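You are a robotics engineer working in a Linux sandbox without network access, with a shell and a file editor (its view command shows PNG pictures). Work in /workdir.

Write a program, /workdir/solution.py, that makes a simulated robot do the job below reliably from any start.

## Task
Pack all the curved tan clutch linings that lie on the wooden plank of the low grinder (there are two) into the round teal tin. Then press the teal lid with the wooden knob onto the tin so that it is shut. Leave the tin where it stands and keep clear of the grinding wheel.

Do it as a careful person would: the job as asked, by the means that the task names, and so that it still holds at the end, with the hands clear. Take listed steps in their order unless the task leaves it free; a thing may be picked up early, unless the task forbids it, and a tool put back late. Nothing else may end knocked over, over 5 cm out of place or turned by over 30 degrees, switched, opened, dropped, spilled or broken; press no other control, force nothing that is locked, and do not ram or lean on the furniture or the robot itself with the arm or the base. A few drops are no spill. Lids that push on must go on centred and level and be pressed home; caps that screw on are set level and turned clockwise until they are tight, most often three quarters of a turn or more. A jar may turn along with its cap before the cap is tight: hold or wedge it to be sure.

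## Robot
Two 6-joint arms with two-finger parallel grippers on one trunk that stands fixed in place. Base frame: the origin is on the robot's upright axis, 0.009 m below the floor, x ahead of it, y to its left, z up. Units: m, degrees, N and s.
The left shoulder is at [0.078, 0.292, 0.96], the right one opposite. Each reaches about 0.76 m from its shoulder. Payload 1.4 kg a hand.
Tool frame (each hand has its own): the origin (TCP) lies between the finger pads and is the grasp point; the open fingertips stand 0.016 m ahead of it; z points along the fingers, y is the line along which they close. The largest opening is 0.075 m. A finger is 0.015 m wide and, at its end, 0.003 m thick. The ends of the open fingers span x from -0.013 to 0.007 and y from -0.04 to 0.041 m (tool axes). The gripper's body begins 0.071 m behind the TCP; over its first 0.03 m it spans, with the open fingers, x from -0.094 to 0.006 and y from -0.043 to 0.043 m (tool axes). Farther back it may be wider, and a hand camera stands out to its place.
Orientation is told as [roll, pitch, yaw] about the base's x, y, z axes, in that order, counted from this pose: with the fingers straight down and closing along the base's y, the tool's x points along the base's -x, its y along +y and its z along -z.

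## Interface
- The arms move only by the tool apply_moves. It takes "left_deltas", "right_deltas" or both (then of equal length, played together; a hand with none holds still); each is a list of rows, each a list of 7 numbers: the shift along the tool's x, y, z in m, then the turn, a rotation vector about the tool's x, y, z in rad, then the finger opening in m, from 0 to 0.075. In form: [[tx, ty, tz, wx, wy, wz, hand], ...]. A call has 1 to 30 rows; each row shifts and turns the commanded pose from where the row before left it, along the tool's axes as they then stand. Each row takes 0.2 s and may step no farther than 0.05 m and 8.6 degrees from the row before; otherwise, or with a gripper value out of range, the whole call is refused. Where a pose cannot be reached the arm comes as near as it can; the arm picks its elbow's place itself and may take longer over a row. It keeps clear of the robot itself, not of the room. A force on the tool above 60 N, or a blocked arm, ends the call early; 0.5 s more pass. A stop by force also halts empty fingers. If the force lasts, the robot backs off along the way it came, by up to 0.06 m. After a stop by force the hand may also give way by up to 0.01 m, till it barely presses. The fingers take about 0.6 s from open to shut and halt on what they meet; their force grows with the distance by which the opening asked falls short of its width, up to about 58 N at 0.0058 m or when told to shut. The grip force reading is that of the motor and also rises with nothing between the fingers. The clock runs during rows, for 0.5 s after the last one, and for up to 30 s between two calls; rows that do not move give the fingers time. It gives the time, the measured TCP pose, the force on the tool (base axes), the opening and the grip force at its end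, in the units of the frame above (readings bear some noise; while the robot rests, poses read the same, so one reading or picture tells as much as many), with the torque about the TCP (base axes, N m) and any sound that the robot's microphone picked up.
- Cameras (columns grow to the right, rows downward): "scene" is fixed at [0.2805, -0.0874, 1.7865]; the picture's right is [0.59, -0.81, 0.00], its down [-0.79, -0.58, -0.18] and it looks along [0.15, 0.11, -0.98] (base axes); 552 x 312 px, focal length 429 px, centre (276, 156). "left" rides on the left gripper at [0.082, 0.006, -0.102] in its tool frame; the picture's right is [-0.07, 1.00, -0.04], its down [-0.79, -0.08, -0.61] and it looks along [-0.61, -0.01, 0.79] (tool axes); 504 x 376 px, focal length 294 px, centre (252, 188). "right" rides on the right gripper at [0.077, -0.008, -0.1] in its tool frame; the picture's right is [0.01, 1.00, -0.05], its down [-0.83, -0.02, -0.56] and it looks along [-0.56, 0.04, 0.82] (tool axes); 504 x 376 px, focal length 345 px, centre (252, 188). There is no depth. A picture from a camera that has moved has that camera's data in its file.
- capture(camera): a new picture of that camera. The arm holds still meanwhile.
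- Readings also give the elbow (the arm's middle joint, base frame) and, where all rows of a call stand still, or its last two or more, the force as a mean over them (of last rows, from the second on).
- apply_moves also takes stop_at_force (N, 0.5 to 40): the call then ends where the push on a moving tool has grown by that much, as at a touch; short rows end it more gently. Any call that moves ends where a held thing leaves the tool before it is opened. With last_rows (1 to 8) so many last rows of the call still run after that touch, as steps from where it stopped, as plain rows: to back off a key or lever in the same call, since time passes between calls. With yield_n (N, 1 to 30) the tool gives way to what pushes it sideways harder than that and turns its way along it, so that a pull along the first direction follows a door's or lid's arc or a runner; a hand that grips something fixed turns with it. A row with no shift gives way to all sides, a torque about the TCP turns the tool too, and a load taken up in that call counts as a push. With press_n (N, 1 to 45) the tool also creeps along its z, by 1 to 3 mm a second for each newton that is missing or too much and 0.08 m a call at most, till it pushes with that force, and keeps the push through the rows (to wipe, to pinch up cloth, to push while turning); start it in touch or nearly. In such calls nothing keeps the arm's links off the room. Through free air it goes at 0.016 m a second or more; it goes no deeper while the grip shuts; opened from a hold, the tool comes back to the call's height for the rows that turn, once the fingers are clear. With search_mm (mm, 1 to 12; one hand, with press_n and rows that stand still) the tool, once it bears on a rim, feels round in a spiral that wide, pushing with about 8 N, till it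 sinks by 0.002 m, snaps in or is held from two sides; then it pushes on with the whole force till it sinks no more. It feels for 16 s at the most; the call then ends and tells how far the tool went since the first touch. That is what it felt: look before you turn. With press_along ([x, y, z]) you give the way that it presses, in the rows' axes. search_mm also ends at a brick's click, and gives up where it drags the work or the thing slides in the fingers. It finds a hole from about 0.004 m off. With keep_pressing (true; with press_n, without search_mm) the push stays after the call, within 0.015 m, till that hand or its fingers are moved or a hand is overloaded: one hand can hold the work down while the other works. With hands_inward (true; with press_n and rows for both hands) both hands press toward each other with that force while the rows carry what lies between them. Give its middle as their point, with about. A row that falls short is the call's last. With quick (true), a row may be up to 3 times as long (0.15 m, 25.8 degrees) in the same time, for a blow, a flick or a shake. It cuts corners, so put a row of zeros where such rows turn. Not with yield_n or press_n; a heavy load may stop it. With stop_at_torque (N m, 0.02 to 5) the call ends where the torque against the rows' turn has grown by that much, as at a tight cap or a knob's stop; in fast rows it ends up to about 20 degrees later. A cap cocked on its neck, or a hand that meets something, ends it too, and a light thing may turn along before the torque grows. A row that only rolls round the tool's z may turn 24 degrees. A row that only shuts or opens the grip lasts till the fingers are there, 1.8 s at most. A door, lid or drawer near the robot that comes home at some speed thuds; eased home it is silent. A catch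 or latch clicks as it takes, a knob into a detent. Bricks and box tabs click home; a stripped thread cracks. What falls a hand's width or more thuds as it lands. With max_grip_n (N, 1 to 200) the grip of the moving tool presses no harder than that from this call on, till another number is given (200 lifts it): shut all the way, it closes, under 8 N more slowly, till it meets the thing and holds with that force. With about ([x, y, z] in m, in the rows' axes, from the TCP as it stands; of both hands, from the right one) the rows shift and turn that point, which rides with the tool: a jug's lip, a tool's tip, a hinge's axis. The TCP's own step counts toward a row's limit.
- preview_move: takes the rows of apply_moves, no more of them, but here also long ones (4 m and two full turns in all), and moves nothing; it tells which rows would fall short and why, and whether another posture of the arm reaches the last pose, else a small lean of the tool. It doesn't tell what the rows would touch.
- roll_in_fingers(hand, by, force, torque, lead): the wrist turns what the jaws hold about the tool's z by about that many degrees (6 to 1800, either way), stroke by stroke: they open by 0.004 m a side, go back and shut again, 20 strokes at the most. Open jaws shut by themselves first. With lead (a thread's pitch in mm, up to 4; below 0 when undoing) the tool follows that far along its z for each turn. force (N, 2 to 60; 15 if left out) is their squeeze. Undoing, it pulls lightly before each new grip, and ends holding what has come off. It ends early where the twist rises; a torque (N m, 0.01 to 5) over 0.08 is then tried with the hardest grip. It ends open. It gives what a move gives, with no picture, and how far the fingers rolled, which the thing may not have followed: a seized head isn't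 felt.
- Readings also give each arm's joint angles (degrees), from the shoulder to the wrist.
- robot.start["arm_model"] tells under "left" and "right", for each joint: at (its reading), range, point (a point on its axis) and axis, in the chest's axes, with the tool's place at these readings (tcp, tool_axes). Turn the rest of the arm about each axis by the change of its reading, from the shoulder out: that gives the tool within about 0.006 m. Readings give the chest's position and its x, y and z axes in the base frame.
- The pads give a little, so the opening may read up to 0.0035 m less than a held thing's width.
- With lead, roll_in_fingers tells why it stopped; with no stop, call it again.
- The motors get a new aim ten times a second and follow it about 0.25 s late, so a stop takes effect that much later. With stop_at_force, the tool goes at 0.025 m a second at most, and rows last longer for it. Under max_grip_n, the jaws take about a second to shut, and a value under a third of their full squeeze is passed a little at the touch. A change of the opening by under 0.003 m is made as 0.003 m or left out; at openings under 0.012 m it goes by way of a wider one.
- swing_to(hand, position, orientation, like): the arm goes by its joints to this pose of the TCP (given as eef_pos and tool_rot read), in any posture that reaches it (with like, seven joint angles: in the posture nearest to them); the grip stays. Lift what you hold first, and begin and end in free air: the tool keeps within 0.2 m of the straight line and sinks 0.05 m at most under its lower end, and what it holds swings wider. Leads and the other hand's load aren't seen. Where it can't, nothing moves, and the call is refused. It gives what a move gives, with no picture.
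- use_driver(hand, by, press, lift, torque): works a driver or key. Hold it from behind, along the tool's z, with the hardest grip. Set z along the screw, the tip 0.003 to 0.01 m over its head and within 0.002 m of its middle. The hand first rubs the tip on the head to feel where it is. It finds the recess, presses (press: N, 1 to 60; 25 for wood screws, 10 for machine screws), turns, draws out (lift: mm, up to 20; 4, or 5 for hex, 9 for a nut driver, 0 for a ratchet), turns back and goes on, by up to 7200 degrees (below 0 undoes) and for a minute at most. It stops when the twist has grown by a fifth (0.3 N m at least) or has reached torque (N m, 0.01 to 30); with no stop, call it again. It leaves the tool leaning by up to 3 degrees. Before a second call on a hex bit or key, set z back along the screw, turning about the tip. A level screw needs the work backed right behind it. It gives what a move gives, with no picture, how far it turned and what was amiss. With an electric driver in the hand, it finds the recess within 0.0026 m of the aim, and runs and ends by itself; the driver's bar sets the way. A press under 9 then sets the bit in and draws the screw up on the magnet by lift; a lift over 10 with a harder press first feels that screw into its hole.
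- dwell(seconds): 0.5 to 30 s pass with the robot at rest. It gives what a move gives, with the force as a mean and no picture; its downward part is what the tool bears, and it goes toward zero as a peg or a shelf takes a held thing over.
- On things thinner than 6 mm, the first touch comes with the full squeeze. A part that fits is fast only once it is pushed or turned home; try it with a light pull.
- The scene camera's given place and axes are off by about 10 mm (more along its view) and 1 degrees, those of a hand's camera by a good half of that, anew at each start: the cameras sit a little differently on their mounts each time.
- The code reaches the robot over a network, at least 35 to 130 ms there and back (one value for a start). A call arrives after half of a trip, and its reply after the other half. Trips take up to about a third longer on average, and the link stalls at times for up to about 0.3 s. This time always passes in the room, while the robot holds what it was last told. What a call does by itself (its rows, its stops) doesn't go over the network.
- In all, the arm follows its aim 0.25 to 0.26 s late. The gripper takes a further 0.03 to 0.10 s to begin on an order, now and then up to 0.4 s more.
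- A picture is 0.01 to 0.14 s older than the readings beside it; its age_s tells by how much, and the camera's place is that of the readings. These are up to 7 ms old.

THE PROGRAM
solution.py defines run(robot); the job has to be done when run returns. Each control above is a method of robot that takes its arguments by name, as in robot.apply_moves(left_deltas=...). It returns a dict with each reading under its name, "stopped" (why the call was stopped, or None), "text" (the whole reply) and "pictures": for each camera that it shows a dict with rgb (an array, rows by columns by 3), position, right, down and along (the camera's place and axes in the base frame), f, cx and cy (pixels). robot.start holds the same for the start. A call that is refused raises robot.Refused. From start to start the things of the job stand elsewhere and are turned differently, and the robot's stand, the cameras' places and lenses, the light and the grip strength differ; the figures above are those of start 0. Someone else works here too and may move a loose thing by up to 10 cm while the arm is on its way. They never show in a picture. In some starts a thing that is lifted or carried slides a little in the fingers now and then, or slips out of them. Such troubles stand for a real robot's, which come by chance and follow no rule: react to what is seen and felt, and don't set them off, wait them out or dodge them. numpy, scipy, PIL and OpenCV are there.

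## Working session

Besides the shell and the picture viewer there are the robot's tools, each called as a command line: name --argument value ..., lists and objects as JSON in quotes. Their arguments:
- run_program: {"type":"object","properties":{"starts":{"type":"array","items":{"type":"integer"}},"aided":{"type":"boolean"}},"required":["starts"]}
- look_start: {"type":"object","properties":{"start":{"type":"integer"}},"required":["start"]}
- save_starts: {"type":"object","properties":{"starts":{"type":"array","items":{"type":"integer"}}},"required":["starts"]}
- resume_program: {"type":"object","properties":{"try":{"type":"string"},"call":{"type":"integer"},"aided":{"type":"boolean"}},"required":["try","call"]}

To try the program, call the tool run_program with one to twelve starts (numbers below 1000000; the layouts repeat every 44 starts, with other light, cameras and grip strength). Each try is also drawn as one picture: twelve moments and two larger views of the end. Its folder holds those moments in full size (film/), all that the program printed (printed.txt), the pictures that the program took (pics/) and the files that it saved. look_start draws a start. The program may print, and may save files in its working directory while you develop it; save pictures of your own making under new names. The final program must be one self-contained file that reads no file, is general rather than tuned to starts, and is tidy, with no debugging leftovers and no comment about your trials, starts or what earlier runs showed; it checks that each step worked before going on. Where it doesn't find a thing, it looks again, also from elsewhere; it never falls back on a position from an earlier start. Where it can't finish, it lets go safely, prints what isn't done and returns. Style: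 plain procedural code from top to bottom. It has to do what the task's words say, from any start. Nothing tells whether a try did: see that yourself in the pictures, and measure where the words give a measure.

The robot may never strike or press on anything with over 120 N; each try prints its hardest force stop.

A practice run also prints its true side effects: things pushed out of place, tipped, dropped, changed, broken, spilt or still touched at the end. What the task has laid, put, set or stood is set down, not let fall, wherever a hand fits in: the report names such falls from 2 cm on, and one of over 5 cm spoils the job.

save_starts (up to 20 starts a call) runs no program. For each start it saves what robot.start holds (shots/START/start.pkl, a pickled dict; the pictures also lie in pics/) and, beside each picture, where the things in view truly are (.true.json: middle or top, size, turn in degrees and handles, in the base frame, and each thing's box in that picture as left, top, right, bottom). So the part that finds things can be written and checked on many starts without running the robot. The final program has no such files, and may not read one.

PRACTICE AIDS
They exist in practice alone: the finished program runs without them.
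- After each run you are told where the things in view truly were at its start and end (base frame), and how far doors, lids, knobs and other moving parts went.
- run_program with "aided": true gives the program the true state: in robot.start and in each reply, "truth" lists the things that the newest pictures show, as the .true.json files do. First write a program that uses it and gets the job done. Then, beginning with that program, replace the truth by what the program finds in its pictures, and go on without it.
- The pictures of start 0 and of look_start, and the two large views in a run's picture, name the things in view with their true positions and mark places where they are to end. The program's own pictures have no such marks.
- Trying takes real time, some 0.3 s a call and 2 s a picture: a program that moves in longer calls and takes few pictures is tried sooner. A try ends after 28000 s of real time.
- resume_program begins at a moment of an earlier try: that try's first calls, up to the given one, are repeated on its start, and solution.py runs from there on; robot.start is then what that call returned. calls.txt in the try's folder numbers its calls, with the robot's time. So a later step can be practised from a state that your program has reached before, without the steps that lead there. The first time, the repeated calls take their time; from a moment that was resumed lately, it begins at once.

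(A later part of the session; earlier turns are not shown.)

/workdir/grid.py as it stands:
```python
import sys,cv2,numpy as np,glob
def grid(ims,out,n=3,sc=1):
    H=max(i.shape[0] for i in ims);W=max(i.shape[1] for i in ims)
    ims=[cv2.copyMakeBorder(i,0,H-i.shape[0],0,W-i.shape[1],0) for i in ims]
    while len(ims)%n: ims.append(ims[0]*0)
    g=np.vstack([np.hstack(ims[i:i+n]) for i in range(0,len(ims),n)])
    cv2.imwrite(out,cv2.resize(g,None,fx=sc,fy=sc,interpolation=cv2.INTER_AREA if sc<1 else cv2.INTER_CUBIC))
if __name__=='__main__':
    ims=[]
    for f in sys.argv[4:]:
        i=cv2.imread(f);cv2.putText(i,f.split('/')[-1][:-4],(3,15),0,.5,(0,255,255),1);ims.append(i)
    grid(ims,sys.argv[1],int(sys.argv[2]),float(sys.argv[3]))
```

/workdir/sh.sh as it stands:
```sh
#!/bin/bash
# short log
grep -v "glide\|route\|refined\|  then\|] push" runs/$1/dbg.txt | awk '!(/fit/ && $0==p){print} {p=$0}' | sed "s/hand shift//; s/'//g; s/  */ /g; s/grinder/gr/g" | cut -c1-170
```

```bash
cd /workdir && cat src/p3.py
```

```text
# ---------------------------------------------------------------- linings in pictures

def arch(lengthwise, across, sink=0.0):
    """Points of a lining's back, from -1 to 1 each way, with the origin under its middle."""
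    angle, radius = np.multiply(lengthwise, LINING_HALF_ARC), LINING_RADIUS - sink
    return xyz(radius * np.sin(angle), np.multiply(across, LINING_WIDTH / 2),
               radius * np.cos(angle) - LINING_RADIUS + LINING_HEIGHT)


def lining_pose(w, spot):
    """A spot is x, y and heading on the plank, in the grinder's frame."""
    return thing_pose(w, "grinder") @ frame(spot * [1, 1, 0], spot * [0, 0, 1])


def add_tan_map(w, view):
    """Brightness and tan colour of each pixel, with the grey wheel as the measure of the colour cast."""
    logs = np.log(view.rgb + 8)
    tint = logs[..., :2] - logs[..., 1:]
    angle = np.linspace(0, 2 * np.pi, 60)
    face = carry(inv(camera_pose(view, w.x)) @ thing_pose(w, "grinder"),
                 HUB + xyz(-0.013, 0.075 * np.sin(angle), 0.075 * np.cos(angle)))
    usable = in_sight(view, cover(w, view, "grinder"), face) & (sample(view.rgb, project(view, face))[:, 1] < 235)
    if usable.sum() > 8:
        view.arm.grey = np.median(sample(tint, project(view, face))[usable], 0)
    red, yellow = np.moveaxis(tint - view.arm.grey, -1, 0)
    tan = np.clip([(yellow - 0.1) / 0.14, 2 + red / 0.05, 1.5 + (yellow - red) / 0.05], 0, 1).prod(0)
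    glare = np.clip((view.rgb[..., 0] / max(view.rgb[..., 0].max(), 230) - 0.88) / 0.06, 0, 1)
    view.tan = np.float32(np.dstack([logs[..., 0], 2 * yellow, np.maximum(tan, 0.6 * glare)]))
    view.depth = cover(w, view)


def lining_evidence(view, seen):
    """For poses in the camera's frame: how much a lining shows there, and what share of it is in sight."""
    border = subdivide(np.array([[-1, -1], [1, -1], [1, 1], [-1, 1], [-1, -1]]), [16, 8, 16, 8])
    middles = (border[1:] + border[:-1]) / 2
    eye = inv(seen)[..., :3, 3]
    points, outward = edge_points([arch(*border.T)], eye)
    deep, inner, outer, beyond = (
        sample(view.tan, project(view, carry(seen, probes))) for probes in
        (arch(*(middles * [0.88, 0.55]).T), points - 0.001 * outward, points + 0.001 * outward, points + 0.004 * outward))
    step, mottle = (uniform_filter1d(np.nan_to_num(inner - other)[..., :2], 3, -2, mode="wrap") for other in (outer, deep))
    evidence = (0.32 * np.tanh(step[..., 0] / 0.12) + 0.35 * np.tanh(norm(step, axis=-1) / 0.2)
                - 0.2 * np.tanh(norm(mottle, axis=-1) / 0.2) + 0.33 * deep[..., 2] - 0.1 * beyond[..., 2])
    facing = ((arch(*middles.T, -1) - points) * unit(eye[..., None, :] - points)).sum(-1) > 0.15
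    visible = facing & in_sight(view, view.depth, carry(seen, points)) & np.isfinite(evidence)
    return np.where(visible, evidence, 0).mean(-1), visible.mean(-1)


def lining_score(w, views, spots):
    poses = lining_pose(w, spots)
    evidence, share = np.sum([lining_evidence(view, inv(camera_pose(view, w.x)) @ poses) for view in views], 0)
    return evidence / (np.maximum(share, 0.6) + 0.3)


def find_linings(w, views, count):
    """Search the whole free end of the plank for up to so many linings."""
    def score(spots):
        spine = carry(lining_pose(w, spots), arch(np.linspace(-0.8, 0.8, 5), 0))
        gaps = distances(w, spine)
        free = np.min([gaps[name].min(1) for name in gaps if name != "plank"], 0) > 0.004
        outside = norm(spine[:, 2] - place_of(w, "tin"), axis=1) > TIN_RADIUS
        return lining_score(w, views, spots) * free * outside
    w.linings = []
    spots = scatter(40000, [PLANK_LOW[0], PLANK_LOW[1], 0], [0.08, PLANK_HIGH[1], np.pi])
    spots = spots[np.argsort(np.concatenate([score(batch) for batch in np.split(spots, 80)]))[-3000:]]
    for _ in range(count):
        spot, quality = search(score, spots, [0.003, 0.003, 0.1])
        debug(f"lining {spot} {quality:.2f}")  # DEV
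        if quality > 0.42:
            w.linings.append(spot)


# ---------------------------------------------------------------- planning

def cylinder(radial, axial, radius, low, high):
    side, end = radial - radius, np.maximum(low - axial, axial - high)
    return np.hypot(np.maximum(side, 0), np.maximum(end, 0)) + np.minimum(np.maximum(side, end), 0)


def box(points, low, high):
    x, y, z = np.moveaxis(np.maximum(low - points, points - high), -1, 0)
    outside = np.sqrt(np.maximum(x, 0) ** 2 + np.maximum(y, 0) ** 2 + np.maximum(z, 0) ** 2)
    return outside + np.minimum(np.maximum(np.maximum(x, y), z), 0)


def distances(w, points):
    """Distance of the points from each solid that stands in the room."""
    if "grinder" not in w.things:
        return {"grinder": points[..., 2] - w.safe_height}
    local = carry(inv(thing_pose(w, "grinder")), points)
    radial = np.hypot(local[..., 1], local[..., 2] - HUB[2])
    parts = [cylinder(radial, local[..., 0], *part) for part in GRINDER_PARTS]
    gaps = {"grinder": np.min(parts, 0), "plank": box(local, PLANK_LOW, PLANK_HIGH)}
    for name, thing in w.things.items():
        if name != "grinder" and not thing.holder:
            x, y, z = np.moveaxis(carry(inv(thing_pose(w, name)), points), -1, 0)
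            radial = np.hypot(x, y)
            if name == "tin":
                gaps[name] = cylinder(radial, z, TIN_RADIUS, -1, TIN_HEIGHT)
            else:
                gaps[name] = np.minimum(cylinder(radial, z, LID_RADIUS, -1, 0.022), cylinder(radial, z, 0.011, 0, LID_HEIGHT))
    if w.linings:
        low, high = arch(-1, -1) - 0.03 * UP, arch(1, 1) * [1, 1, 0] + LINING_HEIGHT * UP
        gaps["lining"] = np.min([box(carry(inv(lining_pose(w, spot)), points), low, high) for spot in w.linings], 0)
    return gaps


def room(w, arm, q, width=None, ignore=()):
    """The arm's clearance at true joint angles: 0 is none and 1 is ample."""
    balls = np.vstack([hand_balls(arm, arm.width if width is None else width), arm.load])
    centres, radii = body(arm, q, balls)
    margins = dict(MARGINS, plank=(-0.002, np.where(radii < 0.005, 0.001, 0.01)))
    shares = [((gap - radii - arm.doubt - margins[name][0]) / (margins[name][1] - margins[name][0])).min(-1)
              for name, gap in distances(w, centres).items() if name not in ignore]
    if "other arm" not in ignore:
        other, sizes = body(arm.other, true_joints(w, arm.other), ROUGH_HAND)
        large = radii > 0.012
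        large[9:20] = True
        apart = norm(centres[..., large, None, :] - other, axis=-1) - sizes - radii[large, None]
        shares.append(apart.min((-1, -2)) / 0.02)
    shares.append((norm(centres[..., :2], axis=-1) - radii - TRUNK_RADIUS).min(-1) / 0.012)
    return -np.log(np.exp(-4 * np.clip(shares, -20, 20)).sum(0)) / 4


def joints_for(w, arm, poses):
    """True joint angles for tool poses, and a penalty for those near the end of the arm's range."""
    q, spare = inverse(arm, poses)
    read = q - joint_error(w, arm, arm.q)
    slack = np.minimum(read - arm.limits[0], arm.limits[1] - read).min(-1)
    stretch = np.interp(spare, [-1, 0.003, 0.02, 0.06], [300, 0.8, 0.3, 0])
    return q, stretch + np.interp(slack, [-10, 0.03, 0.15], [500, 0.7, 0])


def escape(w, arm, pose, width):
    """Short steps from a tight pose out to free air, as true joint angles."""
    path = [joints_for(w, arm, pose)[0]]
    heading, best = UP, room(w, arm, path[0], width)
    while (best < 2.5 or eye_height(w, pose @ arm.mount) < 0.025) and len(path) < 20:
        ways = unit(heading + RANDOM.normal(size=(150, 3)) * 0.7)
        q, strain = joints_for(w, arm, frame(0.007 * ways) @ pose)
        rooms = room(w, arm, q, width) - strain
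        pick = np.argmax(np.minimum(rooms, min(best + 1, 3)) + 0.15 * ways @ heading + 0.1 * ways @ UP)
        heading, best, pose = ways[pick], rooms[pick], frame(0.007 * ways[pick]) @ pose
        path.append(q[pick])
    return path


def route(w, arm, goal, width):
    """A clear path to a tool pose, as true joint angles, or None."""
    out, back = escape(w, arm, tool_pose(w, arm), width), escape(w, arm, goal, width)
    a, b = out[-1], back[-1]
    enough = min(2, room(w, arm, np.array([a, b]), width).min() - 0.2)
    def legs(via):
        return np.concatenate([np.linspace(a, via, 12, axis=-2), np.linspace(via, b, 12, axis=-2)], -2)
    def score(via):
        clear = room(w, arm, legs(via).reshape(-1, 6), width).reshape(len(via), -1)
        length = norm(via - a, axis=1) + norm(via - b, axis=1)
        beyond = np.maximum(arm.limits[0] + 0.2 - via, via - arm.limits[1] + 0.2).clip(0).sum(1)
        return np.minimum(clear.min(1), enough) - 0.2 * length - 3 * beyond
    via = (a + b) / 2
    for spread in (0.2, 0.3, 0.3, 0.2, 0.2, 0.1, 0.1):
        if room(w, arm, legs(via), width).min() >= enough:
            break
        options = np.vstack([via, via + RANDOM.normal(size=(60, 6)) * spread])
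        via = options[score(options).argmax()]
    debug(f"route {len(out)} {len(back)} enough {enough:.1f} got {room(w, arm, legs(via), width).min():.1f} ends {room(w, arm, np.array(out), width).min():.1f} {room(w, arm, np.array(back), width).min():.1f}")  # DEV
    return out + [via] + back[::-1] if room(w, arm, legs(via), width).min() >= min(0.7, enough) else None


def downward(heading, pitch, roll=0.0):
    """Tool orientations: the fingers point down, pitched towards the heading and rolled about it."""
    return frame(turn=along(heading, UP)) @ frame(turn=along(roll, X)) @ frame(turn=along(np.pi - pitch, Y))


def pin(turned, tool_point, place):
    """Shift tool poses so that a point of the tool lies at a place."""
    return frame(place) @ turned @ frame(-np.asarray(tool_point))


# ---------------------------------------------------------------- moving

def take_readings(w, reply):
    for arm in w.arms:
        arm.q = inverse(arm, read_pose(reply, arm.hand))[0]
        arm.width = reply[arm.hand + "_width"]
    w.heard += str(reply.get("heard") or "")


def in_steps(arm, path, pace):
    """Fill in a path of joint angles so that the tool goes no farther than the pace from one to the next."""
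    shifts, turns = steps_between(forward(arm, path))
    return subdivide(path, 1 + np.int32(np.maximum(norm(shifts, axis=1), 0.3 * norm(turns, axis=1)) / pace))


def send(w, arm, aims, **options):
    """Command these joint angles, one a row. If they are cut short, the arm is told to stay where it is."""
    shifts, turns = steps_between(forward(arm, in_steps(arm, np.array([arm.aim, *aims]), 0.035)))
    rows = np.column_stack([shifts, turns, np.full(len(turns), arm.grip)]).tolist()
    arm.aim = aims[-1]
    for first in range(0, len(rows), 30):
        reply = w.robot.apply_moves(**{arm.hand + "_deltas": rows[first:first + 30]}, **options)
        take_readings(w, reply)
        if reply.get("heard"): debug(f"HEARD {reply['heard']}")  # DEV
        if reply["stopped"] or "out of reach" in reply["text"]:
            debug(f"STOPPED {reply['stopped']} {[l for l in reply['text'].splitlines() if 'out of reach' in l]}")  # DEV
            arm.aim = arm.q
            with suppress(w.robot.Refused):
                take_readings(w, w.robot.swing_to(hand=arm.hand, position=reply[arm.hand + "_eef_pos"],
                                                  orientation=reply[arm.hand + "_tool_rot"],
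                                                  like=reply[arm.hand + "_joint angles"]))
            return False
    return True


def follow(w, arm, path):
    """Go through true joint angles, slowly where it is tight. The command leads each joint by its friction."""
    path = np.array([true_joints(w, arm), *path])
    rooms = room(w, arm, path)
    wheel_gap(w, arm, path)  # DEV
    paces = np.interp(np.minimum(rooms[:-1], rooms[1:]), [1, 3], [0.008, 0.025])
    read = np.array([arm.q] + [q - joint_error(w, arm, q - path[0] + arm.q) for q in path[1:]])
    leads = arm.lead + lead_for(arm, arm.lift)
    lead, turning, aims, driven = np.clip(arm.aim - arm.q, *leads), arm.q, [], np.zeros(6, bool)
    for target in in_steps(arm, read, paces)[1:]:
        moves = abs(target - turning) > DEAD_BAND
        arm.rising = np.where(moves, target > turning, arm.rising).astype(int)
        turning = np.where(moves, target, turning)
        lead = np.where(moves, leads[arm.rising, range(6)], lead)
        driven |= moves
        aims.append(target + lead)
    if not send(w, arm, aims):
        return False
    arm.lead[arm.rising[driven], driven] += 0.3 * (read[-1] - arm.q)[driven].clip(-0.012, 0.012)
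    arm.lead = arm.lead.clip(along([-2.2, 0.3], FRICTION), along([-0.3, 2.2], FRICTION))
    return True


def glide(w, arm, goal, within=0.002, blocked=0.014):
    """Go straight to a near pose and correct what is left over. Tells whether the hand got there."""
    for _ in range(4):
        here = tool_pose(w, arm)
        (shift,), (turn,) = steps_between(np.array([here, goal]))
        debug(f"  glide {(goal - here)[:3, 3].round(4) * 1000} {np.degrees(norm(turn)):.1f}")  # DEV
        if max(norm(shift), 0.1 * norm(turn)) < within:
            break
        shares = np.linspace(0, 1, 2 + int(norm(shift) / 0.008))[1:]
        poses = here @ frame(along(shares, shift), along(shares, turn))
        if not follow(w, arm, inverse(arm, poses)[0]) or norm((goal - tool_pose(w, arm))[:3, 3]) > blocked:
            debug(f"BLOCKED {(goal - tool_pose(w, arm))[:3, 3].round(4) * 1000}")  # DEV
            return False
    return True


def travel(w, arm, goal, width=None):
    """Go to a pose by a clear path, taking on the given opening once in free air."""
    if width is not None and width != arm.grip:
        out = escape(w, arm, tool_pose(w, arm), arm.width)
        if len(out) > 1 and not follow(w, arm, out):
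            return False
        arm.grip = arm.width = width
    path = route(w, arm, goal, arm.width)
    return path is not None and follow(w, arm, path)


def set_fingers(w, arm, width, **options):
    arm.grip = width
    send(w, arm, [arm.aim] * 2, **options)


def rest(w, arm):
    """Draw the hand back in front of its own shoulder."""
    goal = pin(downward(0, 0), [0, 0, 0], arm.point[0] + [0.28, 0, -0.03])
    if norm((tool_pose(w, arm) - goal)[:3, 3]) > 0.04:
        travel(w, arm, goal, OPEN)


# ---------------------------------------------------------------- looking

def capture(w, camera):
    return w.robot.capture(camera=camera)["pictures"][camera]


def look(w, arm, view=None):
    """Take a hand picture and learn from it; its `found` names the things that were seen."""
    view = view or read_view(capture(w, arm.hand))
    for each in w.arms:
        note_posture(w, each)
    view.arm, view.q, view.slot = arm, arm.q, arm.slots[-1]
    view.arms = [(each, each.q, each.slots[-1], each.width) for each in w.arms]
    before = tool_pose(w, arm)  # DEV
    view.found = {name for name in ("grinder", "tin", "lid") if name in w.things and track(w, view, name)}
    for name in ("lid", "tin", "grinder"):
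        if name not in w.things:
            if view.found and discover(w, view, name):
                view.found.add(name)
        elif name not in view.found and track(w, view, name, 0 if name == "grinder" or w.things[name].holder else 0.04):
            debug(f"second search found {name}")  # DEV
            view.found.add(name)
    over_rim = eye_height(w, camera_pose(view, w.x)) > TIN_HEIGHT + 0.01
    if over_rim and not arm.doubt and "tin" in w.things and not together(w, w.x) and track(w, view, "rim"):
        view.found.add("tin")
    if len(view.found) > 1:
        arm.doubt = 0
    if "grinder" in w.things:
        add_tan_map(w, view)
    debug(f"look {arm.hand} {sorted(view.found)} hand shift {(tool_pose(w, arm) - before)[:3, 3].round(4) * 1000}", w, view)  # DEV
    return view


def unblocked(w, eyes, points, ignore):
    """Which of the points can be seen from each of the eyes."""
    rays = np.linspace(points, eyes[:, None], 20, axis=-2)[..., 1:-4, :]
    gaps = [gap.min(-1) for name, gap in distances(w, rays).items() if name not in ("plank", "lining", *ignore)]
    return np.min(gaps, 0) > 0.004 if gaps else np.ones(rays.shape[:2], bool)


def viewpoint(w, arm, points, elevation, distance, ignore=(), avoid=()):
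    """A tool pose whose camera sees the points past its fingers, from about this elevation and distance."""
    middle = points.mean(0)
    def poses(c):
        return pin(downward(*c.T[:3]), carry(arm.mount, xyz(c.T[3], c.T[4], 1) * c[:, 5:]), middle)
    def score(c):
        camera = poses(c) @ arm.mount
        eye = camera[:, :3, 3]
        x, y, z = np.moveaxis(carry(inv(camera), points), -1, 0)
        inside = np.clip(np.min([arm.field[0] - abs(x / z), arm.field[1] + y / z, -0.05 - y / z], 0) / 0.1, -1, 1)
        seen = np.minimum(inside, unblocked(w, eye, points, ignore))
        q, strain = joints_for(w, arm, poses(c))
        stale = sum(np.maximum(1 - norm(eye - old, axis=1) / 0.12, 0) for old in avoid)
        return (4 * seen.mean(1) + np.minimum(room(w, arm, q, OPEN), 3) - 3 * strain - stale
                - 3 * abs(np.arcsin(unit(eye - middle)[:, 2]) - elevation) - 6 * abs(c[:, 5] - distance)
                - 0.1 * norm(q - arm.q, axis=1))
    low = [-2.5, -0.5, -0.6, -0.3, -0.4, distance - 0.02]
    high = [2.5, 1.2, 0.6, 0.3, -0.2, distance + 0.12]
    best = search(score, scatter(1000, low, high), [0.2, 0.15, 0.15, 0.08, 0.04, 0.02], 5)[0]
    return poses(best[None])[0]


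def look_around(w, views, wanted):
    """Look from one new place after another until each of the wanted things has been seen twice."""
    eyes, first = [], len(views)
    for arm in (w.arms[0], w.arms[0], w.arms[1]) * 3:
        middle = np.mean([place_of(w, name) for name in w.things], 0)
        around = middle + polar(0.13, np.arange(8)[:, None] * np.pi / 4, [0, 0.1]).reshape(-1, 3)
        rest(w, arm.other)
        travel(w, arm, viewpoint(w, arm, around, 0.8, 0.36, ("grinder", "tin", "lid"), eyes), OPEN)
        views.append(look(w, arm))
        eyes.append(camera_pose(views[-1], w.x)[:3, 3])
        if all(sum(name in view.found for view in views[first:]) > 1 for name in wanted):
            return
    raise Stuck("could not find the " + ", ".join(wanted))


def survey(w):
    """Calibrate both hand cameras, and find the lid, the tin and the grinder."""
    for arm in w.arms:
        rest(w, arm)
        calibrate_mount(arm, [read_view(w.robot.start["pictures"][arm.hand]), read_view(capture(w, arm.hand))])
    place = find_lid(capture(w, "scene"))
    if place is None:
        raise Stuck("the lid was not found")
    slot = add_unknowns(w, np.zeros((6, 0)), [*place, 0, 0, 0], [0.025, 0.025, 0.05, 0, 0, 0])
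    w.things["lid"] = Record(slot=slot, holder=None)
    views = []
    look_around(w, views, ["lid", "tin", "grinder"])
    return views


def look_for_linings(w, views, count):
    """Look over the plank from further places until so many linings are seen on it."""
    grid = xyz(np.linspace(-0.17, -0.03, 5)[:, None], np.linspace(-0.09, 0.09, 6), 0.01).reshape(-1, 3)
    eyes = []
    for arm in (w.arms[1], w.arms[1], w.arms[0], w.arms[1], w.arms[0]):
        points = carry(thing_pose(w, "grinder"), grid)
        points = points[cdist(points, [place_of(w, "tin"), place_of(w, "lid")]).min(1) > 0.06]
        rest(w, arm.other)
        travel(w, arm, viewpoint(w, arm, points, 0.95, 0.27, avoid=eyes), OPEN)
        views.append(look(w, arm))
        eyes.append(camera_pose(views[-1], w.x)[:3, 3])
        views[:] = [view for view in views if view.found and hasattr(view, "tan")]
        if len(eyes) > 1:
            find_linings(w, views, count)
            if len(w.linings) == count:
                return
```

```bash
cd /workdir && cat src/p4.py
```

```text
# ---------------------------------------------------------------- packing the linings

PINCH = np.array([-0.001, 0, 0.008])  # where the fingertips meet a lining, in the tool frame
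ABOVE = frame(0.012 * UP)


def pinch_pose(w, spot, grasp, width):
    """Tool poses for grasps: heading against the lining, pitch, roll, and shift along and across it."""
    heading, pitch, roll, lengthwise, across = grasp.T[:5]
    turned = downward(heading, pitch, roll)
    tips = xyz([0.006, 0.006, -0.007, -0.007], np.array([1, -1, 1, -1]) * (width / 2 + 0.002), 0.016)
    height = (0.003 if width else 0.006) - carry(turned, tips - PINCH)[..., 2].min(-1)
    return lining_pose(w, spot) @ pin(turned, PINCH, xyz(lengthwise, across, height))


def pinch_score(w, arm, spot, grasps, width, ignore=("other arm",)):
    poses = pinch_pose(w, spot, grasps, width)
    q, strain = joints_for(w, arm, np.array([poses, ABOVE @ poses]))
    return (np.minimum(room(w, arm, q, width, ignore).min(0), 1.3) - strain[0] - 0.6 * np.sin(grasps[:, 0]) ** 2
            - (grasps[:, 2] * (width + 0.02) / 0.02) ** 4 - np.square(grasps[:, [1, 3, 4]] / [3.2, 0.025, 0.01]).sum(1))


def in_reach(w, arm, poses):
    """The poses' numbers, those that the arm can take coming first."""
    return np.argsort(joints_for(w, arm, poses)[1] > 0.7, kind="stable")


def plan_pinch(w, arm, spot, width):
    """The best grasp of a lining with this arm and opening."""
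    grasps = scatter(4000, [-np.pi, -0.5, -0.25, -0.008, 0], [np.pi, 1.4, 0.25, 0.008, 0])
    grasps = grasps[in_reach(w, arm, pinch_pose(w, spot, grasps, width))[:700]]
    grasp, quality = search(lambda g: pinch_score(w, arm, spot, g, width), grasps, [0.1, 0.1, 0.06, 0.003, 0.001], 6)
    return Record(arm=arm, spot=spot, width=width, grasp=grasp, quality=quality)


def best_of(plans):
    return max(plans, key=lambda plan: plan.quality)


def best_pinch(w, spots):
    return best_of(plan_pinch(w, arm, spot, width) for spot in spots for arm in w.arms for width in (0.032, 0.046))


def dents(points, margin):
    """How deep points in a lining's frame lie within its sides."""
    x, y, z = np.moveaxis(points, -1, 0)
    beside = (abs(x) < 0.03) & (z < LINING_HEIGHT - x ** 2 / (2 * LINING_RADIUS))
    return np.maximum(LINING_WIDTH / 2 + margin - abs(y), 0) * beside


def shoved(spot, fingers, ways):
    """Where a lining ends up, sliding and turning on its feet, as points go along ways given in its frame."""
    moves = np.zeros((len(ways), 3))
    for share in np.linspace(0, 1, 24):
        points = carry(frame(turn=-moves * UP), fingers + (share * ways - moves * [1, 1, 0])[:, None])
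        depths = dents(points, 0.001)
        x, y, _ = points[range(len(ways)), depths.argmax(1)].T
        slide = -np.sign(y) * depths.max(1) / (1 + (x / 0.026) ** 2)
        moves += polar(slide, moves[:, 2] + np.pi / 2, slide * x / 0.026 ** 2)
    return spot + carry(frame(turn=spot * UP), moves)


def push_poses(w, spot, push):
    """The shut fingers' poses for pushes: a grasp beside the lining, then a way along and across it."""
    start = pinch_pose(w, spot, push, 0)
    way = xyz(*push.T[5:7], 0) @ lining_pose(w, spot)[:3, :3].T
    return np.array([ABOVE @ start, start, frame(way / 2) @ start, frame(way) @ start, ABOVE @ frame(0.85 * way) @ start])


def plan_push(w, arm, side, pinch):
    """The push from one side after which a lining is easiest to pinch. Its last five numbers are that grasp."""
    spot, ignore = pinch.spot, ["other arm", "lining"]
    tips = np.array([ball[:3] for ball in hand_balls(arm, 0) if ball[2] > -0.01])
    def ease(spots, grasps):
        gaps = distances(w, carry(lining_pose(w, spots), xyz([-0.03, -0.03, 0.03, 0.03], [-0.01, 0.01] * 2, 0)))
        astray = np.max([gaps["plank"], 0.004 - gaps["tin"], 0.004 - gaps["lid"]], (0, 2))
        return np.interp(pinch_score(w, pinch.arm, spots, grasps, 0.036, ignore), [-99, 0.7, 1.3], [-60, 0.6, 0.8]) - 100 * astray
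    def score(pushes):
        poses = push_poses(w, spot, pushes)
        q, strain = joints_for(w, arm, poses)
        clear = np.interp(room(w, arm, q, 0, ignore).min(0), [-20, 0.2, 0.7, 1.3], [-80, -1.2, -0.4, 0])
        fingers, ways = carry(inv(lining_pose(w, spot)) @ poses[1], tips), xyz(*pushes.T[5:7], 0)
        then = [ease(shoved(spot, fingers + slip, ways), pushes[:, 7:]) for slip in xyz([-0.003, 0.003], 0, 0.001)]
        return np.min(then, 0) + clear - strain.max(0) - 70 * dents(fingers - 0.002 * UP, 0.005).max(1)
    pushes = scatter(6000, [-np.pi, -0.5, -0.7, -0.03, 0.014, -0.025, -0.06, 0, 0.4, -0.2, 0, 0],
                     [np.pi, 1.3, 0.7, 0.03, 0.03, 0.025, -0.03, 0, 1.2, 0.2, 0, 0])
    pushes[:, [4, 6]] *= side
    pushes[::2, 7] = np.pi
    pushes = pushes[in_reach(w, arm, pinch_pose(w, spot, pushes, 0))[:1500]]
    push, quality = search(score, pushes, [0.15, 0.1, 0.1, 0.004, 0.002, 0.006, 0.006, 0, 0.1, 0.04, 0.002, 0], 16, 0.87)
    fingers = carry(inv(lining_pose(w, spot)) @ push_poses(w, spot, push)[1], tips)
    return Record(arm=arm, spot=spot, width=0, grasp=push, quality=quality,
                  outcome=shoved(spot, fingers, xyz(*push[5:7, None], 0))[0])


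def best_push(w, pinch):
    return best_of(plan_push(w, arm, side, pinch) for arm in w.arms for side in (-1, 1))


def reach_lining(w, views, plan):
    """Bring the fingertips down beside a lining, unless a look on the way shows that it is no longer there."""
    arm = plan.arm
    def goal():
        return pinch_pose(w, plan.spot, plan.grasp, plan.width)
    def above():
        return ABOVE @ goal()
    def outside():
        return forward(arm, escape(w, arm, above(), plan.width)[-1])
    rest(w, arm.other)
    for stop in (outside, above):
        if not travel(w, arm, stop(), plan.width):
            return False
        view = look(w, arm)
        views = views + [view]
        spots = plan.spot + RANDOM.normal(size=(400, 3)) * [0.002, 0.002, 0.03]
        evidence, share = lining_evidence(view, inv(camera_pose(view, w.x)) @ lining_pose(w, spots))
        debug(f"close look {evidence.max():.2f} of {share.mean():.2f}")  # DEV
        if evidence.max() < 0.35 * (share.mean() - 0.1):
            return False
        plan.spot[:] = search(lambda s: lining_score(w, views, s), spots, [0.001, 0.001, 0.04], 4)[0]
        debug(f"refined {plan.spot}")  # DEV
    return glide(w, arm, goal(), blocked=0.009)


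def push_lining(w, views, plan):
    if reach_lining(w, views, plan):
        poses = push_poses(w, plan.spot, plan.grasp)
        plan.spot[:] = plan.outcome
        follow(w, plan.arm, inverse(plan.arm, poses[2:4])[0])
        peek(w, plan.arm)  # DEV
        follow(w, plan.arm, inverse(plan.arm, poses[4:])[0])


def holds(arm):
    return arm.grip == 0 and 0.012 < arm.width < 0.036


def pick_lining(w, views, plan):
    arm = plan.arm
    if not reach_lining(w, views, plan):
        return False
    peek(w, arm)  # DEV
    set_fingers(w, arm, 0, max_grip_n=30)
    debug(f"width {arm.width}")  # DEV
    if not holds(arm):
        set_fingers(w, arm, plan.width)
        return False
    turn = np.arctan(np.tan(plan.grasp[0]))
    squared = plan.spot + polar(plan.grasp[3], plan.spot[2], turn) - polar(plan.grasp[3], plan.spot[2] + turn, 0)
    back = arch(np.linspace(-0.95, 0.95, 7)[:, None], [-0.8, 0.8], 0.002).reshape(-1, 3)
    arm.source = tool_pose(w, arm)
    arm.load = np.column_stack([carry(inv(arm.source) @ lining_pose(w, squared), back), np.full(len(back), 0.002)])
    w.linings = [spot for spot in w.linings if spot is not plan.spot]
    peek(w, arm)  # DEV
    return True


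def let_go(w, arm):
    arm.load, arm.lift = NO_LOAD, 0
    set_fingers(w, arm, max(arm.width, 0.02) + 0.012)


def lay_in_tin(w, arm, floor):
    """Lower the held lining until it is at the given height in the tin. Tells whether it was let go there."""
    lining, balls = arm.load[:, :3], np.vstack([hand_balls(arm, 0.032), arm.load])
    balls = balls[balls[:, 3] < 0.005]
    def poses(c):
        return pin(downward(*c.T[:3]), lining.mean(0), place_of(w, "tin") + c[..., 3:])
    def score(c):
        q, strain = joints_for(w, arm, poses(c))
        points = carry(poses(c), balls[:, :3]) - place_of(w, "tin")
        wall = cylinder(-norm(points[..., :2], axis=-1), points[..., 2], -TIN_RADIUS, -1, TIN_HEIGHT) - balls[:, 3]
        clear = np.min([wall.min(1) / 0.007, room(w, arm, q, 0.032, ["tin"]),
                        room(w, arm, joints_for(w, arm, raised @ poses(c))[0], 0.032)], 0)
        return (np.minimum(clear, 1.5) + 80 * wall[:, -len(lining):].min(1) - strain - 60 * c[:, 5]
                - 300 * np.maximum(floor - points[..., 2].min(1), 0) - 0.05 * norm(q - arm.q, axis=1))
    raised = frame((TIN_HEIGHT + 0.014 - floor) * UP)
    for aside in (0, 0, 0.008, -0.008):
        options = scatter(2000, [-2.5, -0.3, -0.3, 0, 0, 0.015], [2.5, 0.9, 0.3, 0, 0, 0.035])
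        best, quality = search(score, options, [0.15, 0.1, 0.1, 0.003, 0.003, 0.003])
        debug(f"lay {best} {quality:.2f}")  # DEV
        best[3:] += polar(aside, best[0], 0)
        tin = place_of(w, "tin")
        if not (holds(arm) and travel(w, arm, raised @ poses(best))):
            continue
        look(w, arm)
        if norm(place_of(w, "tin") - tin) > 0.01 or not glide(w, arm, raised @ poses(best), 0.003):
            continue
        laid = glide(w, arm, poses(best), 0.003) and holds(arm)
        if laid:
            peek(w, arm)  # DEV
            let_go(w, arm)
        glide(w, arm, raised @ poses(best), 0.01)
        loosen(w, "tin", 0.001 if laid else 0.005)
        if laid:
            return True
    put_back(w, arm)
    return False


def put_back(w, arm):
    """Set down what the hand still holds where it was picked up."""
    if holds(arm):
        travel(w, arm, frame(0.002 * UP) @ arm.source)
    let_go(w, arm)


def tin_fill(w, arm):
    """Look into the tin: the share of its floor that is covered by something warmer in colour than its metal."""
    floor = polar(np.sqrt(np.linspace(0.02, 1, 20))[:, None] * 0.042, np.arange(40) * np.pi / 20, 0.008).reshape(-1, 3)
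    eyes = []
    for _ in range(3):
        travel(w, arm, viewpoint(w, arm, place_of(w, "tin") + floor[-40::5], 1.3, 0.2, ["tin"], eyes), OPEN)
        view = look(w, arm)
        eyes.append(camera_pose(view, w.x)[:3, 3])
        if "tin" in view.found:
            points = carry(inv(camera_pose(view, w.x)), place_of(w, "tin") + floor)
            warmth = np.log(sample(view.rgb, project(view, points)) + 8) @ [1, 0, -1]
            debug(f"FILL {np.mean(warmth > np.nanpercentile(warmth, 30) + 0.25):.2f}")  # DEV
            return np.mean(warmth > np.nanpercentile(warmth, 30) + 0.25)
    raise Stuck("the tin was lost from sight")


def pack_linings(w, views):
    """Pinch the linings one by one and lay them in the tin; one that is hemmed in is first pushed into the open."""
    fill = 0.05
    for _ in range(10):
        look_for_linings(w, views, 2 - w.packed)
        if not w.linings:
            raise Stuck("a lining was not found")
        pinch = best_pinch(w, w.linings)
        debug(f"pinch {pinch.spot} {pinch.arm.hand} {pinch.width} {pinch.grasp} {pinch.quality:.2f}")  # DEV
        push = best_push(w, pinch) if pinch.quality < 0.45 else pinch
        too_tight = pinch.quality < -0.4
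        if push.quality > (-2.8 if too_tight else pinch.quality + 0.2):
            debug(f"PUSH {push.arm.hand} {push.outcome} {push.grasp} {push.quality:.2f}")  # DEV
            push_lining(w, views, push)
        elif too_tight:
            raise Stuck("a lining cannot be reached without touching the wheel")
        elif pick_lining(w, views, pinch):
            laid = lay_in_tin(w, pinch.arm, 0.007 + 0.006 * w.packed)
            seen = tin_fill(w, pinch.arm)
            if seen > (0.1 if laid else fill + 0.04):
                w.packed, fill = w.packed + 1, seen
        if w.packed == 2:
            return
        views = []
    raise Stuck("a lining could not be picked up")
```

```bash
cd /workdir && cat src/p5.py src/p9.py src/devtail.py
```

```text
# ---------------------------------------------------------------- shutting the tin

def lid_fit(w):
    """How far the lid is off the tin's axis, how high its lower edge is over the rim, and its tilt."""
    lid = thing_pose(w, "lid")
    offset = lid[:3, 3] - place_of(w, "tin")
    debug(f"  fit {((offset - TIN_HEIGHT * UP) * 1000).round(1)} tilt {np.degrees(lid[:2, 2]).round(1)}")  # DEV
    return norm(offset[:2]), offset[2] - TIN_HEIGHT, norm(lid[:2, 2])


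def lid_is_on(w, depth):
    offset, height, tilt = lid_fit(w)
    return offset < 0.006 and height < depth and tilt < 0.08


def knob_pose(lid, hold):
    """Tool poses that hold a lid: heading, pitch, roll, and the knob's depth in the fingers."""
    return lid @ pin(downward(*hold.T[:3]), xyz(-0.003, 0, hold.T[3]), KNOB_HEIGHT * UP)


def plan_hold(w, arm):
    """The most upright hold on the knob that also reaches the tin; its last number is the turn on the way."""
    skirt = place_of(w, "lid") + polar(LID_RADIUS, np.arange(8) * np.pi / 4, 0.012)
    def score(holds):
        poses = knob_pose(thing_pose(w, "lid"), holds)
        q, strain = joints_for(w, arm, poses)
        shut = frame(place_of(w, "tin") + (TIN_HEIGHT + LID_HOME - 0.005) * UP, along(holds[:, 4], UP))
        q_tin, strain_tin = joints_for(w, arm, knob_pose(shut, holds))
        clear = room(w, arm, np.array([q, q_tin]), 0.045, ["other arm", "lid"]).min(0)
        seen = unblocked(w, (poses @ arm.mount)[:, :3, 3], skirt, ["lid"]).mean(1)
        return (np.minimum(clear, 1.8) + seen - strain - strain_tin - abs(holds[:, 1] - 0.15) - (holds[:, 2] / 0.1) ** 2
                - ((holds[:, 3] - 0.005) / 0.005) ** 2 - 0.3 * abs(holds[:, 4]) - 0.5 * abs(q_tin[:, 4] - np.pi / 2))
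    hold, quality = search(score, scatter(2000, [-2, 0, 0, 0.005, -0.5], [2, 1.3, 0, 0.008, 0.5]), [0.1, 0.1, 0.02, 0.001, 0.1])
    return Record(arm=arm, hold=hold, quality=quality - 0.3 * arm.misses)


def take_lid(w, arm, hold):
    """Grip the lid by its knob; from then on its pose rides with the hand."""
    rest(w, arm.other)
    place = place_of(w, "lid")
    if not travel(w, arm, frame(0.03 * UP) @ knob_pose(thing_pose(w, "lid"), hold), 0.045):
        return False
    found = set()
    for _ in range(2):
        found |= look(w, arm).found
        if "lid" not in found or norm(place_of(w, "lid") - place) > 0.02:
            return False
        if not glide(w, arm, knob_pose(thing_pose(w, "lid"), hold)):
            return False
    set_fingers(w, arm, 0, max_grip_n=200)
    debug(f"knob width {arm.width}")  # DEV
    if not holds(arm):
        let_go(w, arm)
        return False
    note_posture(w, arm)
    lid, arm.source = w.things["lid"], tool_pose(w, arm)
    lid.anchor = inv(arm.source)
    rim = carry(lid.anchor @ thing_pose(w, "lid"), polar(LID_RADIUS - 0.003, np.arange(32) * np.pi / 16, 0.004))
    lid.holder, arm.lift, arm.load = arm, LID_WEIGHT, np.column_stack([rim, np.full(len(rim), 0.004)])
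    loosen(w, "lid", 0.002, 0.002, 0.04)
    return True


def lid_goal(w, arm, height, short, dip, turn=0.0):
    """The tool pose that holds the lid this high over the rim, this short of the tin's axis, its near edge dipped."""
    lid, tin = thing_pose(w, "lid"), place_of(w, "tin")
    out = unit((tin - arm.point[0]) * [1, 1, 0])
    tilted = frame(turn=dip * np.cross(out, UP)) @ frame(turn=turn * UP) @ frame(turn=np.cross(lid[:3, 2], UP))
    return pin(tilted, lid[:3, 3], tin + (TIN_HEIGHT + height) * UP - short * out) @ tool_pose(w, arm)


def watch_tin(w, arm, avoid=()):
    """Bring the hand's camera to a side view of the tin."""
    wall = place_of(w, "tin") + polar(0.055, np.arange(8)[:, None] * np.pi / 4, [0, 0.08]).reshape(-1, 3)
    travel(w, arm, viewpoint(w, arm, wall, 0.35, 0.24, ("tin", "lid"), avoid), OPEN)


def see_lid_and_tin(w, arm):
    """Look with both hands until the free one has seen the tin and the held lid."""
    eyes = []
    for _ in range(4):
        if not holds(arm):
            break
        loosen(w, "lid", 0.003, 0.003, 0.05)
        loosen(w, "tin", 0.003)
        look(w, arm)
        view = look(w, arm.other)
        if {"lid", "tin"} <= view.found:
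            return True
        eyes.append(camera_pose(view, w.x)[:3, 3])
        watch_tin(w, arm.other, eyes)
    return False


def seat_lid(w, arm, turn):
    """Carry the lid to the tin, hook its near edge over the rim, and lay it level until it sits."""
    glide(w, arm, frame(0.02 * UP) @ tool_pose(w, arm), 0.012)
    if not (holds(arm) and travel(w, arm, frame(0.01 * UP) @ lid_goal(w, arm, *LID_STROKE[0], turn))):
        return False
    watch_tin(w, arm.other)
    levelled = False
    for _ in range(12):
        if not see_lid_and_tin(w, arm):
            break
        offset, height, tilt = lid_fit(w)
        stroke = np.array([lid_goal(w, arm, *stage) for stage in LID_STROKE])
        if offset < 0.006 and height + LID_RADIUS * tilt < -0.0025:
            if tilt < 0.06 or levelled:
                return True
            levelled = follow(w, arm, [inverse(arm, lid_goal(w, arm, -0.008, 0, 0))[0]])
        elif height < 0.007:
            glide(w, arm, frame(0.025 * UP) @ tool_pose(w, arm), 0.012)
        elif norm((stroke[0] - tool_pose(w, arm))[:3, 3]) > 0.005:
            glide(w, arm, stroke[0])
        else:
            debug("STROKE")  # DEV
            follow(w, arm, inverse(arm, stroke[1:])[0])
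    glide(w, arm, frame(0.025 * UP) @ tool_pose(w, arm), 0.012)
    return False


def press_lid(w, arm):
    """Press straight down, harder and harder until the lid snaps home, then ease off."""
    loose, start = arm.aim, forward(arm, arm.q)
    def push(force):
        return send(w, arm, np.linspace(arm.aim, loose - lead_for(arm, force), 9)[1:])
    w.heard = ""
    for force in (5, 10, 15, 20, 26, 33, 42):
        if not push(force):
            return
        debug(f"press {force} moved {((forward(arm, arm.q) - start)[:3, 3] * 1000).round(1)} F {LOG[-1][2][arm.hand + '_wrist_force']}")  # DEV
        if "snap" in w.heard or norm((forward(arm, arm.q) - start)[:2, 3]) > 0.005 + 0.0004 * force:
            break
    push(2)


def release_lid(w, arm):
    """Open the fingers. A lid that has slipped out of them has to be found anew."""
    pose = thing_pose(w, "lid")
    del w.things["lid"]
    if holds(arm):
        slot = add_unknowns(w, np.zeros((6, len(w.x))), [*pose[:3, 3], *np.cross(UP, pose[:3, 2])],
                            [0.003, 0.003, 0.004, 0.06, 0.06, 0])
        w.things["lid"] = Record(slot=slot, holder=None)
    loosen(w, "tin", 0.003)
    let_go(w, arm)
    glide(w, arm, frame(0.03 * UP) @ tool_pose(w, arm), 0.012)


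def shut_tin(w):
    for _ in range(6):
        plan = best_of(plan_hold(w, arm) for arm in w.arms)
        arm, seated = plan.arm, lid_is_on(w, -0.005)
        debug(f"hold {arm.hand} {plan.hold} {plan.quality:.2f}")  # DEV
        if take_lid(w, arm, plan.hold):
            if seated or seat_lid(w, arm, plan.hold[4]):
                press_lid(w, arm)
            elif holds(arm):
                travel(w, arm, frame(0.002 * UP) @ arm.source)
            release_lid(w, arm)
        else:
            arm.misses += 1
        rest(w, arm)
        watch_tin(w, arm.other)
        if not {"lid", "tin"} <= look(w, arm.other).found:
            look_around(w, [], ["lid", "tin"])
        if lid_is_on(w, LID_HOME + (0.004 if "snap" in w.heard.split("pop")[-1] else -0.0005)):
            return
    raise Stuck("the lid did not go home")


# ---------------------------------------------------------------- the job

def begin(robot):
    left, right = (read_arm(robot.start, hand) for hand in ("left", "right"))
    left.other, right.other = right, left
    lowest = min(robot.start["left_eef_pos"][2], robot.start["right_eef_pos"][2])
    return Record(robot=robot, arms=[left, right], things={}, linings=[], packed=0, heard="",
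                  x=np.zeros(0), cov=np.zeros((0, 0)), safe_height=lowest - 0.08)


def run(robot):
    w = begin(robot)
    try:
        pack_linings(w, survey(w))
        shut_tin(w)
        print("Both linings are in the tin and its lid is pressed home.")
    except (Stuck, robot.Refused) as trouble:
        print(f"Not done: {trouble}. {w.packed} of 2 linings are packed and the tin is not shut.")
    for arm in w.arms:
        with suppress(robot.Refused):
            if holds(arm):
                put_back(w, arm)
            rest(w, arm)


import pickle, time, traceback
np.set_printoptions(precision=4, suppress=True, linewidth=200)
LOG = []; TRACKS = []; T0 = time.time(); CLOCK = [0]; WORLD = []
def debug_track(**k): TRACKS.append(k)
def debug(text, w=None, view=None):
    if view is not None:
        im = np.ascontiguousarray(LOG[-1][2]['pictures'][view.arm.hand]['rgb'][..., ::-1]); C = inv(camera_pose(view, w.x))
        def dot(q, c):
            if abs(q).max() < 2000: cv2.circle(im, tuple((q * 4).round().astype(int).tolist()), 4, c, -1, 8, 2)
        for r in TRACKS:
            text += f" {r['name']}:{r['share']:.2f}/{r['visible'].sum()}/{np.median(abs(r['misses'])):.2f}"
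            for q, vis, u in zip(r['pixels'], r['visible'], r['use']): dot(q, (0, 255, 255) if u else (0, 0, 255) if vis else (255, 0, 0))
        TRACKS.clear()
        for s in w.linings:
            for q in project(view, carry(C @ lining_pose(w, s), arch(np.linspace(-1, 1, 7)[:, None], [-1, 1]).reshape(-1, 3))): dot(q, (255, 0, 255))
        for q in project(view, carry(inv(view.arm.mount), view.arm.load[:, :3])): dot(q, (0, 255, 0))
        cv2.imwrite(f"v{len(LOG) - 1:03d}_{view.arm.hand}.jpg", im[::-1, ::-1], [1, 92])
    print(f"[{len(LOG) - 1} t={CLOCK[0]:.0f}] {text}", file=open("dbg.txt", "a"))
def peek(w, arm):
    import copy
    r = w.robot; view = read_view(capture(w, arm.hand)); w.robot = None; v = copy.deepcopy(w); w.robot = r
    debug("peek"); look(v, v.arms[arm.hand == 'right'], view)
def wheel_gap(w, arm, path):
    if 'grinder' in w.things:
        C, r = body(arm, path, np.vstack([hand_balls(arm, arm.width), arm.load])); g = (distances(w, C)['grinder'] - r).min(1) * 1000
        if g.min() < 9.5: debug(f"WHEEL {g.min():.0f} at {g.argmin()}/{len(g)}")
class Rec:
    def __init__(s, r): s.r = r; s.start = r.start; s.Refused = r.Refused; LOG.append(('start', {}, r.start))
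    def __getattr__(s, n):
        f = getattr(s.r, n)
        def g(**k):
            o = f(**k); LOG.append((n, k, o)); CLOCK[0] = o.get('t', CLOCK[0]); return o
        return g
real_run = run; real_begin = begin
def begin(r): WORLD.append(real_begin(r)); return WORLD[0]
def run(robot):
    try: real_run(Rec(robot))
    except Exception: print(traceback.format_exc()[-700:])
    finally:
        pickle.dump(LOG, open('log.pkl', 'wb')); debug(f"end real {time.time() - T0:.0f} s")
        WORLD[0].robot = None; pickle.dump(WORLD[0], open('world.pkl', 'wb'))
```

```bash
cd /workdir && ./sh.sh 025_start66 | head -70; ls runs/025_start66 | head -80
```

```text
[7 t=9] look left [gr, lid, tin] [10.2 -4. 13.2] lid:1.00/66/0.20 tin:0.59/50/0.50 gr:1.00/40/0.11
[9 t=12] look left [gr, lid, tin] [ 2.1 -1.5 -2.1] gr:1.00/39/0.18 tin:0.44/47/0.51 lid:0.79/24/0.03
[12 t=20] look right [gr, tin] [ 8.1 -22.6 -4.7] gr:1.00/40/0.18 tin:0.26/37/0.53 lid:0.04/26/2.31
[14 t=23] look right [lid, tin] [-1.5 -1.9 -1.8] tin:0.31/37/0.25 lid:0.60/30/0.19
[14 t=23] lining [-0.1269 -0.0685 2.8668] 0.72
[14 t=23] lining [-0.0372 -0.0296 2.4591] 0.62
[14 t=23] pinch [-0.1269 -0.0685 2.8668] right 0.046 [-3.1528 0.0459 0.0807 -0.0002 -0.0001] 1.29
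[16 t=32] look right [] [0. 0. 0.]
[16 t=32] close look 0.58 of 0.92
[18 t=34] look right [] [0. 0. 0.]
[18 t=34] close look 0.62 of 0.93
[19 t=36] BLOCKED [ -2.9 -13.1 -33.7]
[22 t=40] look right [gr, lid, tin] [-0.6 -1.9 -3.2] gr:0.94/24/0.20 tin:0.28/44/0.69 lid:0.68/22/0.15
[24 t=43] look right [gr, lid, tin] [ 0. 2.3 -1.3] gr:0.97/40/0.17 tin:0.24/45/0.61 lid:0.57/28/0.39
[24 t=43] lining [-0.127 -0.0684 2.8483] 0.75
[24 t=43] lining [-0.0365 -0.0294 2.4763] 0.58
[24 t=43] pinch [-0.127 -0.0684 2.8483] right 0.046 [-3.1404 0.0539 0.0724 -0.0001 0. ] 1.30
[26 t=50] look right [] [0. 0. 0.]
[26 t=50] close look 0.36 of 0.99
[28 t=53] look right [] [0. 0. 0.]
[28 t=53] close look 0.45 of 1.00
[31 t=55] peek
[31 t=55] look right [] [0. 0. 0.]
[32 t=57] width 0.0187
[33 t=57] peek
[33 t=57] look right [] [0. 0. 0.]
[33 t=57] lay [ 0.2435 1.095 0.1399 -0.0014 -0.0029 0.0482] -0.69
[35 t=64] look right [] [0. 0. 0.]
[37 t=67] BLOCKED [ -9.9 -8.1 -20.3]
[38 t=69] lay [ 0.4636 1.1246 0.0304 -0.0002 -0.0004 0.0484] -0.45
[40 t=71] look right [] [0. 0. 0.]
[45 t=76] peek
[45 t=76] look right [] [0. 0. 0.]
[46 t=78] HEARD thud
[47 t=80] HEARD thud
[49 t=86] look right [tin] [-10.7 3.1 -12.4] tin:0.34/32/0.41
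[49 t=86] FILL 0.16
[52 t=97] second search found tin
[52 t=97] look right [gr, tin] [ 0. -1.6 -1.2] gr:0.96/40/0.19 tin:-0.07/41/3.30 tin:0.83/64/0.22
[54 t=103] look right [tin] [4.7 4.3 4.7] tin:0.57/61/0.37
[54 t=103] lining [-0.0361 -0.0279 2.4827] 0.61
[54 t=103] pinch [-0.0361 -0.0279 2.4827] right 0.046 [-1.8917 1.1209 -0.1807 0.0093 0.0004] -0.70
[54 t=103] PUSH right [-0.0426 -0.0681 3.4796] [-1.0339 0.8648 -0.5604 0.0311 -0.0224 -0.0292 0.0678 3.1416 0.9448 0.0299 0.0017 0. ] 0.77
[56 t=123] look right [gr, tin] [1.8 3.9 2.3] gr:0.54/28/0.32 tin:0.35/23/0.31
[56 t=123] close look 0.12 of 0.37
[58 t=125] look right [gr] [0.1 0.1 0.4] gr:0.52/24/0.24
[58 t=125] close look 0.08 of 0.43
[59 t=127] WHEEL -4 at 1/11
[61 t=131] second search found tin
[61 t=131] look right [gr, tin] [-0.2 -1.1 -0.3] gr:0.66/40/0.18 tin:0.69/60/0.39 rim:0.96/40/0.42
[63 t=133] look right [gr, tin] [ 1.8 -1.5 -2.1] gr:0.75/40/0.32 tin:0.57/64/0.24 rim:0.71/40/0.60
[63 t=133] lining [-0.0371 -0.0312 2.4577] 0.67
[63 t=133] pinch [-0.0371 -0.0312 2.4577] right 0.046 [-1.873 1.1585 -0.1876 0.0096 -0.0001] -0.67
[63 t=133] PUSH right [-0.0455 -0.0706 3.4053] [-1.1958 0.8329 -0.5418 0.0294 -0.0175 -0.0275 0.0584 3.1416 0.8676 0.0822 0.0016 0. ] 0.77
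[65 t=151] look right [gr, tin] [ 2.6 -0.8 6.5] gr:0.60/29/0.26 tin:0.62/20/0.41
[65 t=151] close look 0.41 of 0.54
[67 t=153] look right [gr] [0.6 0.3 0.7] gr:0.62/24/0.21
[67 t=153] close look 0.44 of 0.49
[71 t=157] peek
[71 t=157] look right [gr, tin] [ 4.2 -0.9 0.5] gr:0.76/33/0.35 tin:0.70/20/0.43
[75 t=164] look right [gr, tin] [-0.4 0.1 0.2] gr:0.65/40/0.20 tin:0.61/62/0.33 rim:0.66/40/0.80
[77 t=167] second search found lid
[77 t=167] look right [gr, lid] [1.1 0.2 0.9] gr:0.62/26/0.21 lid:-0.16/43/3.63 lid:0.88/47/0.18
[77 t=167] lining [-0.0382 -0.0821 2.7454] 0.73
[77 t=167] pinch [-0.0382 -0.0821 2.7454] right 0.046 [-2.6296 0.8908 0.1428 0.0026 0.0016] 0.97
[79 t=175] look right [] [0. 0. 0.]
[79 t=175] close look 0.27 of 0.56
[81 t=177] look right [] [0. 0. 0.]
[81 t=177] close look 0.33 of 0.52
[83 t=178] peek
calls.txt
dbg.txt
film
film.png
log.pkl
pics
printed.txt
solution.py
v007_left.jpg
v009_left.jpg
v012_right.jpg
v014_right.jpg
v016_right.jpg
v018_right.jpg
v022_right.jpg
v024_right.jpg
v026_right.jpg
v028_right.jpg
v031_right.jpg
v033_right.jpg
v035_right.jpg
v040_right.jpg
v045_right.jpg
v049_right.jpg
v052_right.jpg
v054_right.jpg
v056_right.jpg
v058_right.jpg
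v061_right.jpg
v063_right.jpg
v065_right.jpg
v067_right.jpg
v071_right.jpg
v075_right.jpg
v077_right.jpg
v079_right.jpg
v081_right.jpg
v083_right.jpg
v085_right.jpg
v088_right.jpg
v090_right.jpg
v094_right.jpg
v098_left.jpg
v103_left.jpg
v112_left.jpg
v113_right.jpg
v117_left.jpg
v118_right.jpg
v120_left.jpg
v121_right.jpg
v123_left.jpg
v124_right.jpg
v135_right.jpg
world.pkl
```

```bash
cd /workdir && python3 grid.py /tmp/g.png 4 0.8 runs/025_start66/v0{07_left,09_left,12_right,14_right}.jpg runs/025_start62/v0{07_left,09_left,12_right,14_right}.jpg runs/025_start67/v0{07_left,09_left,12_right,14_right}.jpg; for s in 62 67; do ./sh.sh 025_start$s | head -8; done
```

```text
[7 t=8] look left [gr, lid, tin] [5.6 4.3 1.6] lid:0.92/66/0.20 tin:0.52/41/0.48 gr:0.97/40/0.23
[9 t=13] look left [gr, lid, tin] [-3.8 -3. -2.5] gr:1.00/40/0.20 tin:0.65/41/0.43 lid:1.00/22/0.16
[12 t=20] look right [gr, lid, tin] [ 2.1 -7.2 -1.7] gr:0.95/29/0.18 tin:0.59/40/0.41 lid:1.00/23/0.15
[14 t=23] look right [gr, lid, tin] [-0.9 1.4 -1.8] gr:1.00/21/0.05 tin:0.30/43/0.37 lid:0.61/28/0.20
[14 t=23] lining [-0.1358 -0.064 2.9512] 0.72
[14 t=23] lining [-0.0404 -0.0429 2.636 ] 0.68
[14 t=23] pinch [-0.1358 -0.064 2.9512] right 0.046 [-3.1405 0.0213 0.0668 -0. -0.0001] 1.30
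[16 t=32] look right [] [0. 0. 0.]
[7 t=7] look left [gr, lid, tin] [7.8 3. 5.5] lid:1.00/66/0.16 tin:0.66/41/0.45 gr:0.88/40/0.05
[9 t=10] look left [gr, lid, tin] [-0.1 1.6 -1.2] gr:0.82/31/0.13 tin:0.49/39/0.38 lid:0.75/26/0.19
[12 t=18] look right [gr, tin] [ 7.8 -1.2 3.1] gr:0.97/32/0.15 tin:0.66/38/0.48
[14 t=21] look right [gr, lid, tin] [-0.2 0.6 -1.7] gr:1.00/21/0.04 tin:0.33/40/0.39 lid:0.55/29/0.19
[14 t=21] lining [-0.1234 -0.0717 2.7408] 0.76
[14 t=21] lining [-0.0499 -0.0246 0.2615] 0.70
[14 t=21] pinch [-0.1234 -0.0717 2.7408] right 0.046 [-0.0243 -0.0178 -0.0564 -0. 0.0001] 1.30
[17 t=35] look right [] [0. 0. 0.]
```

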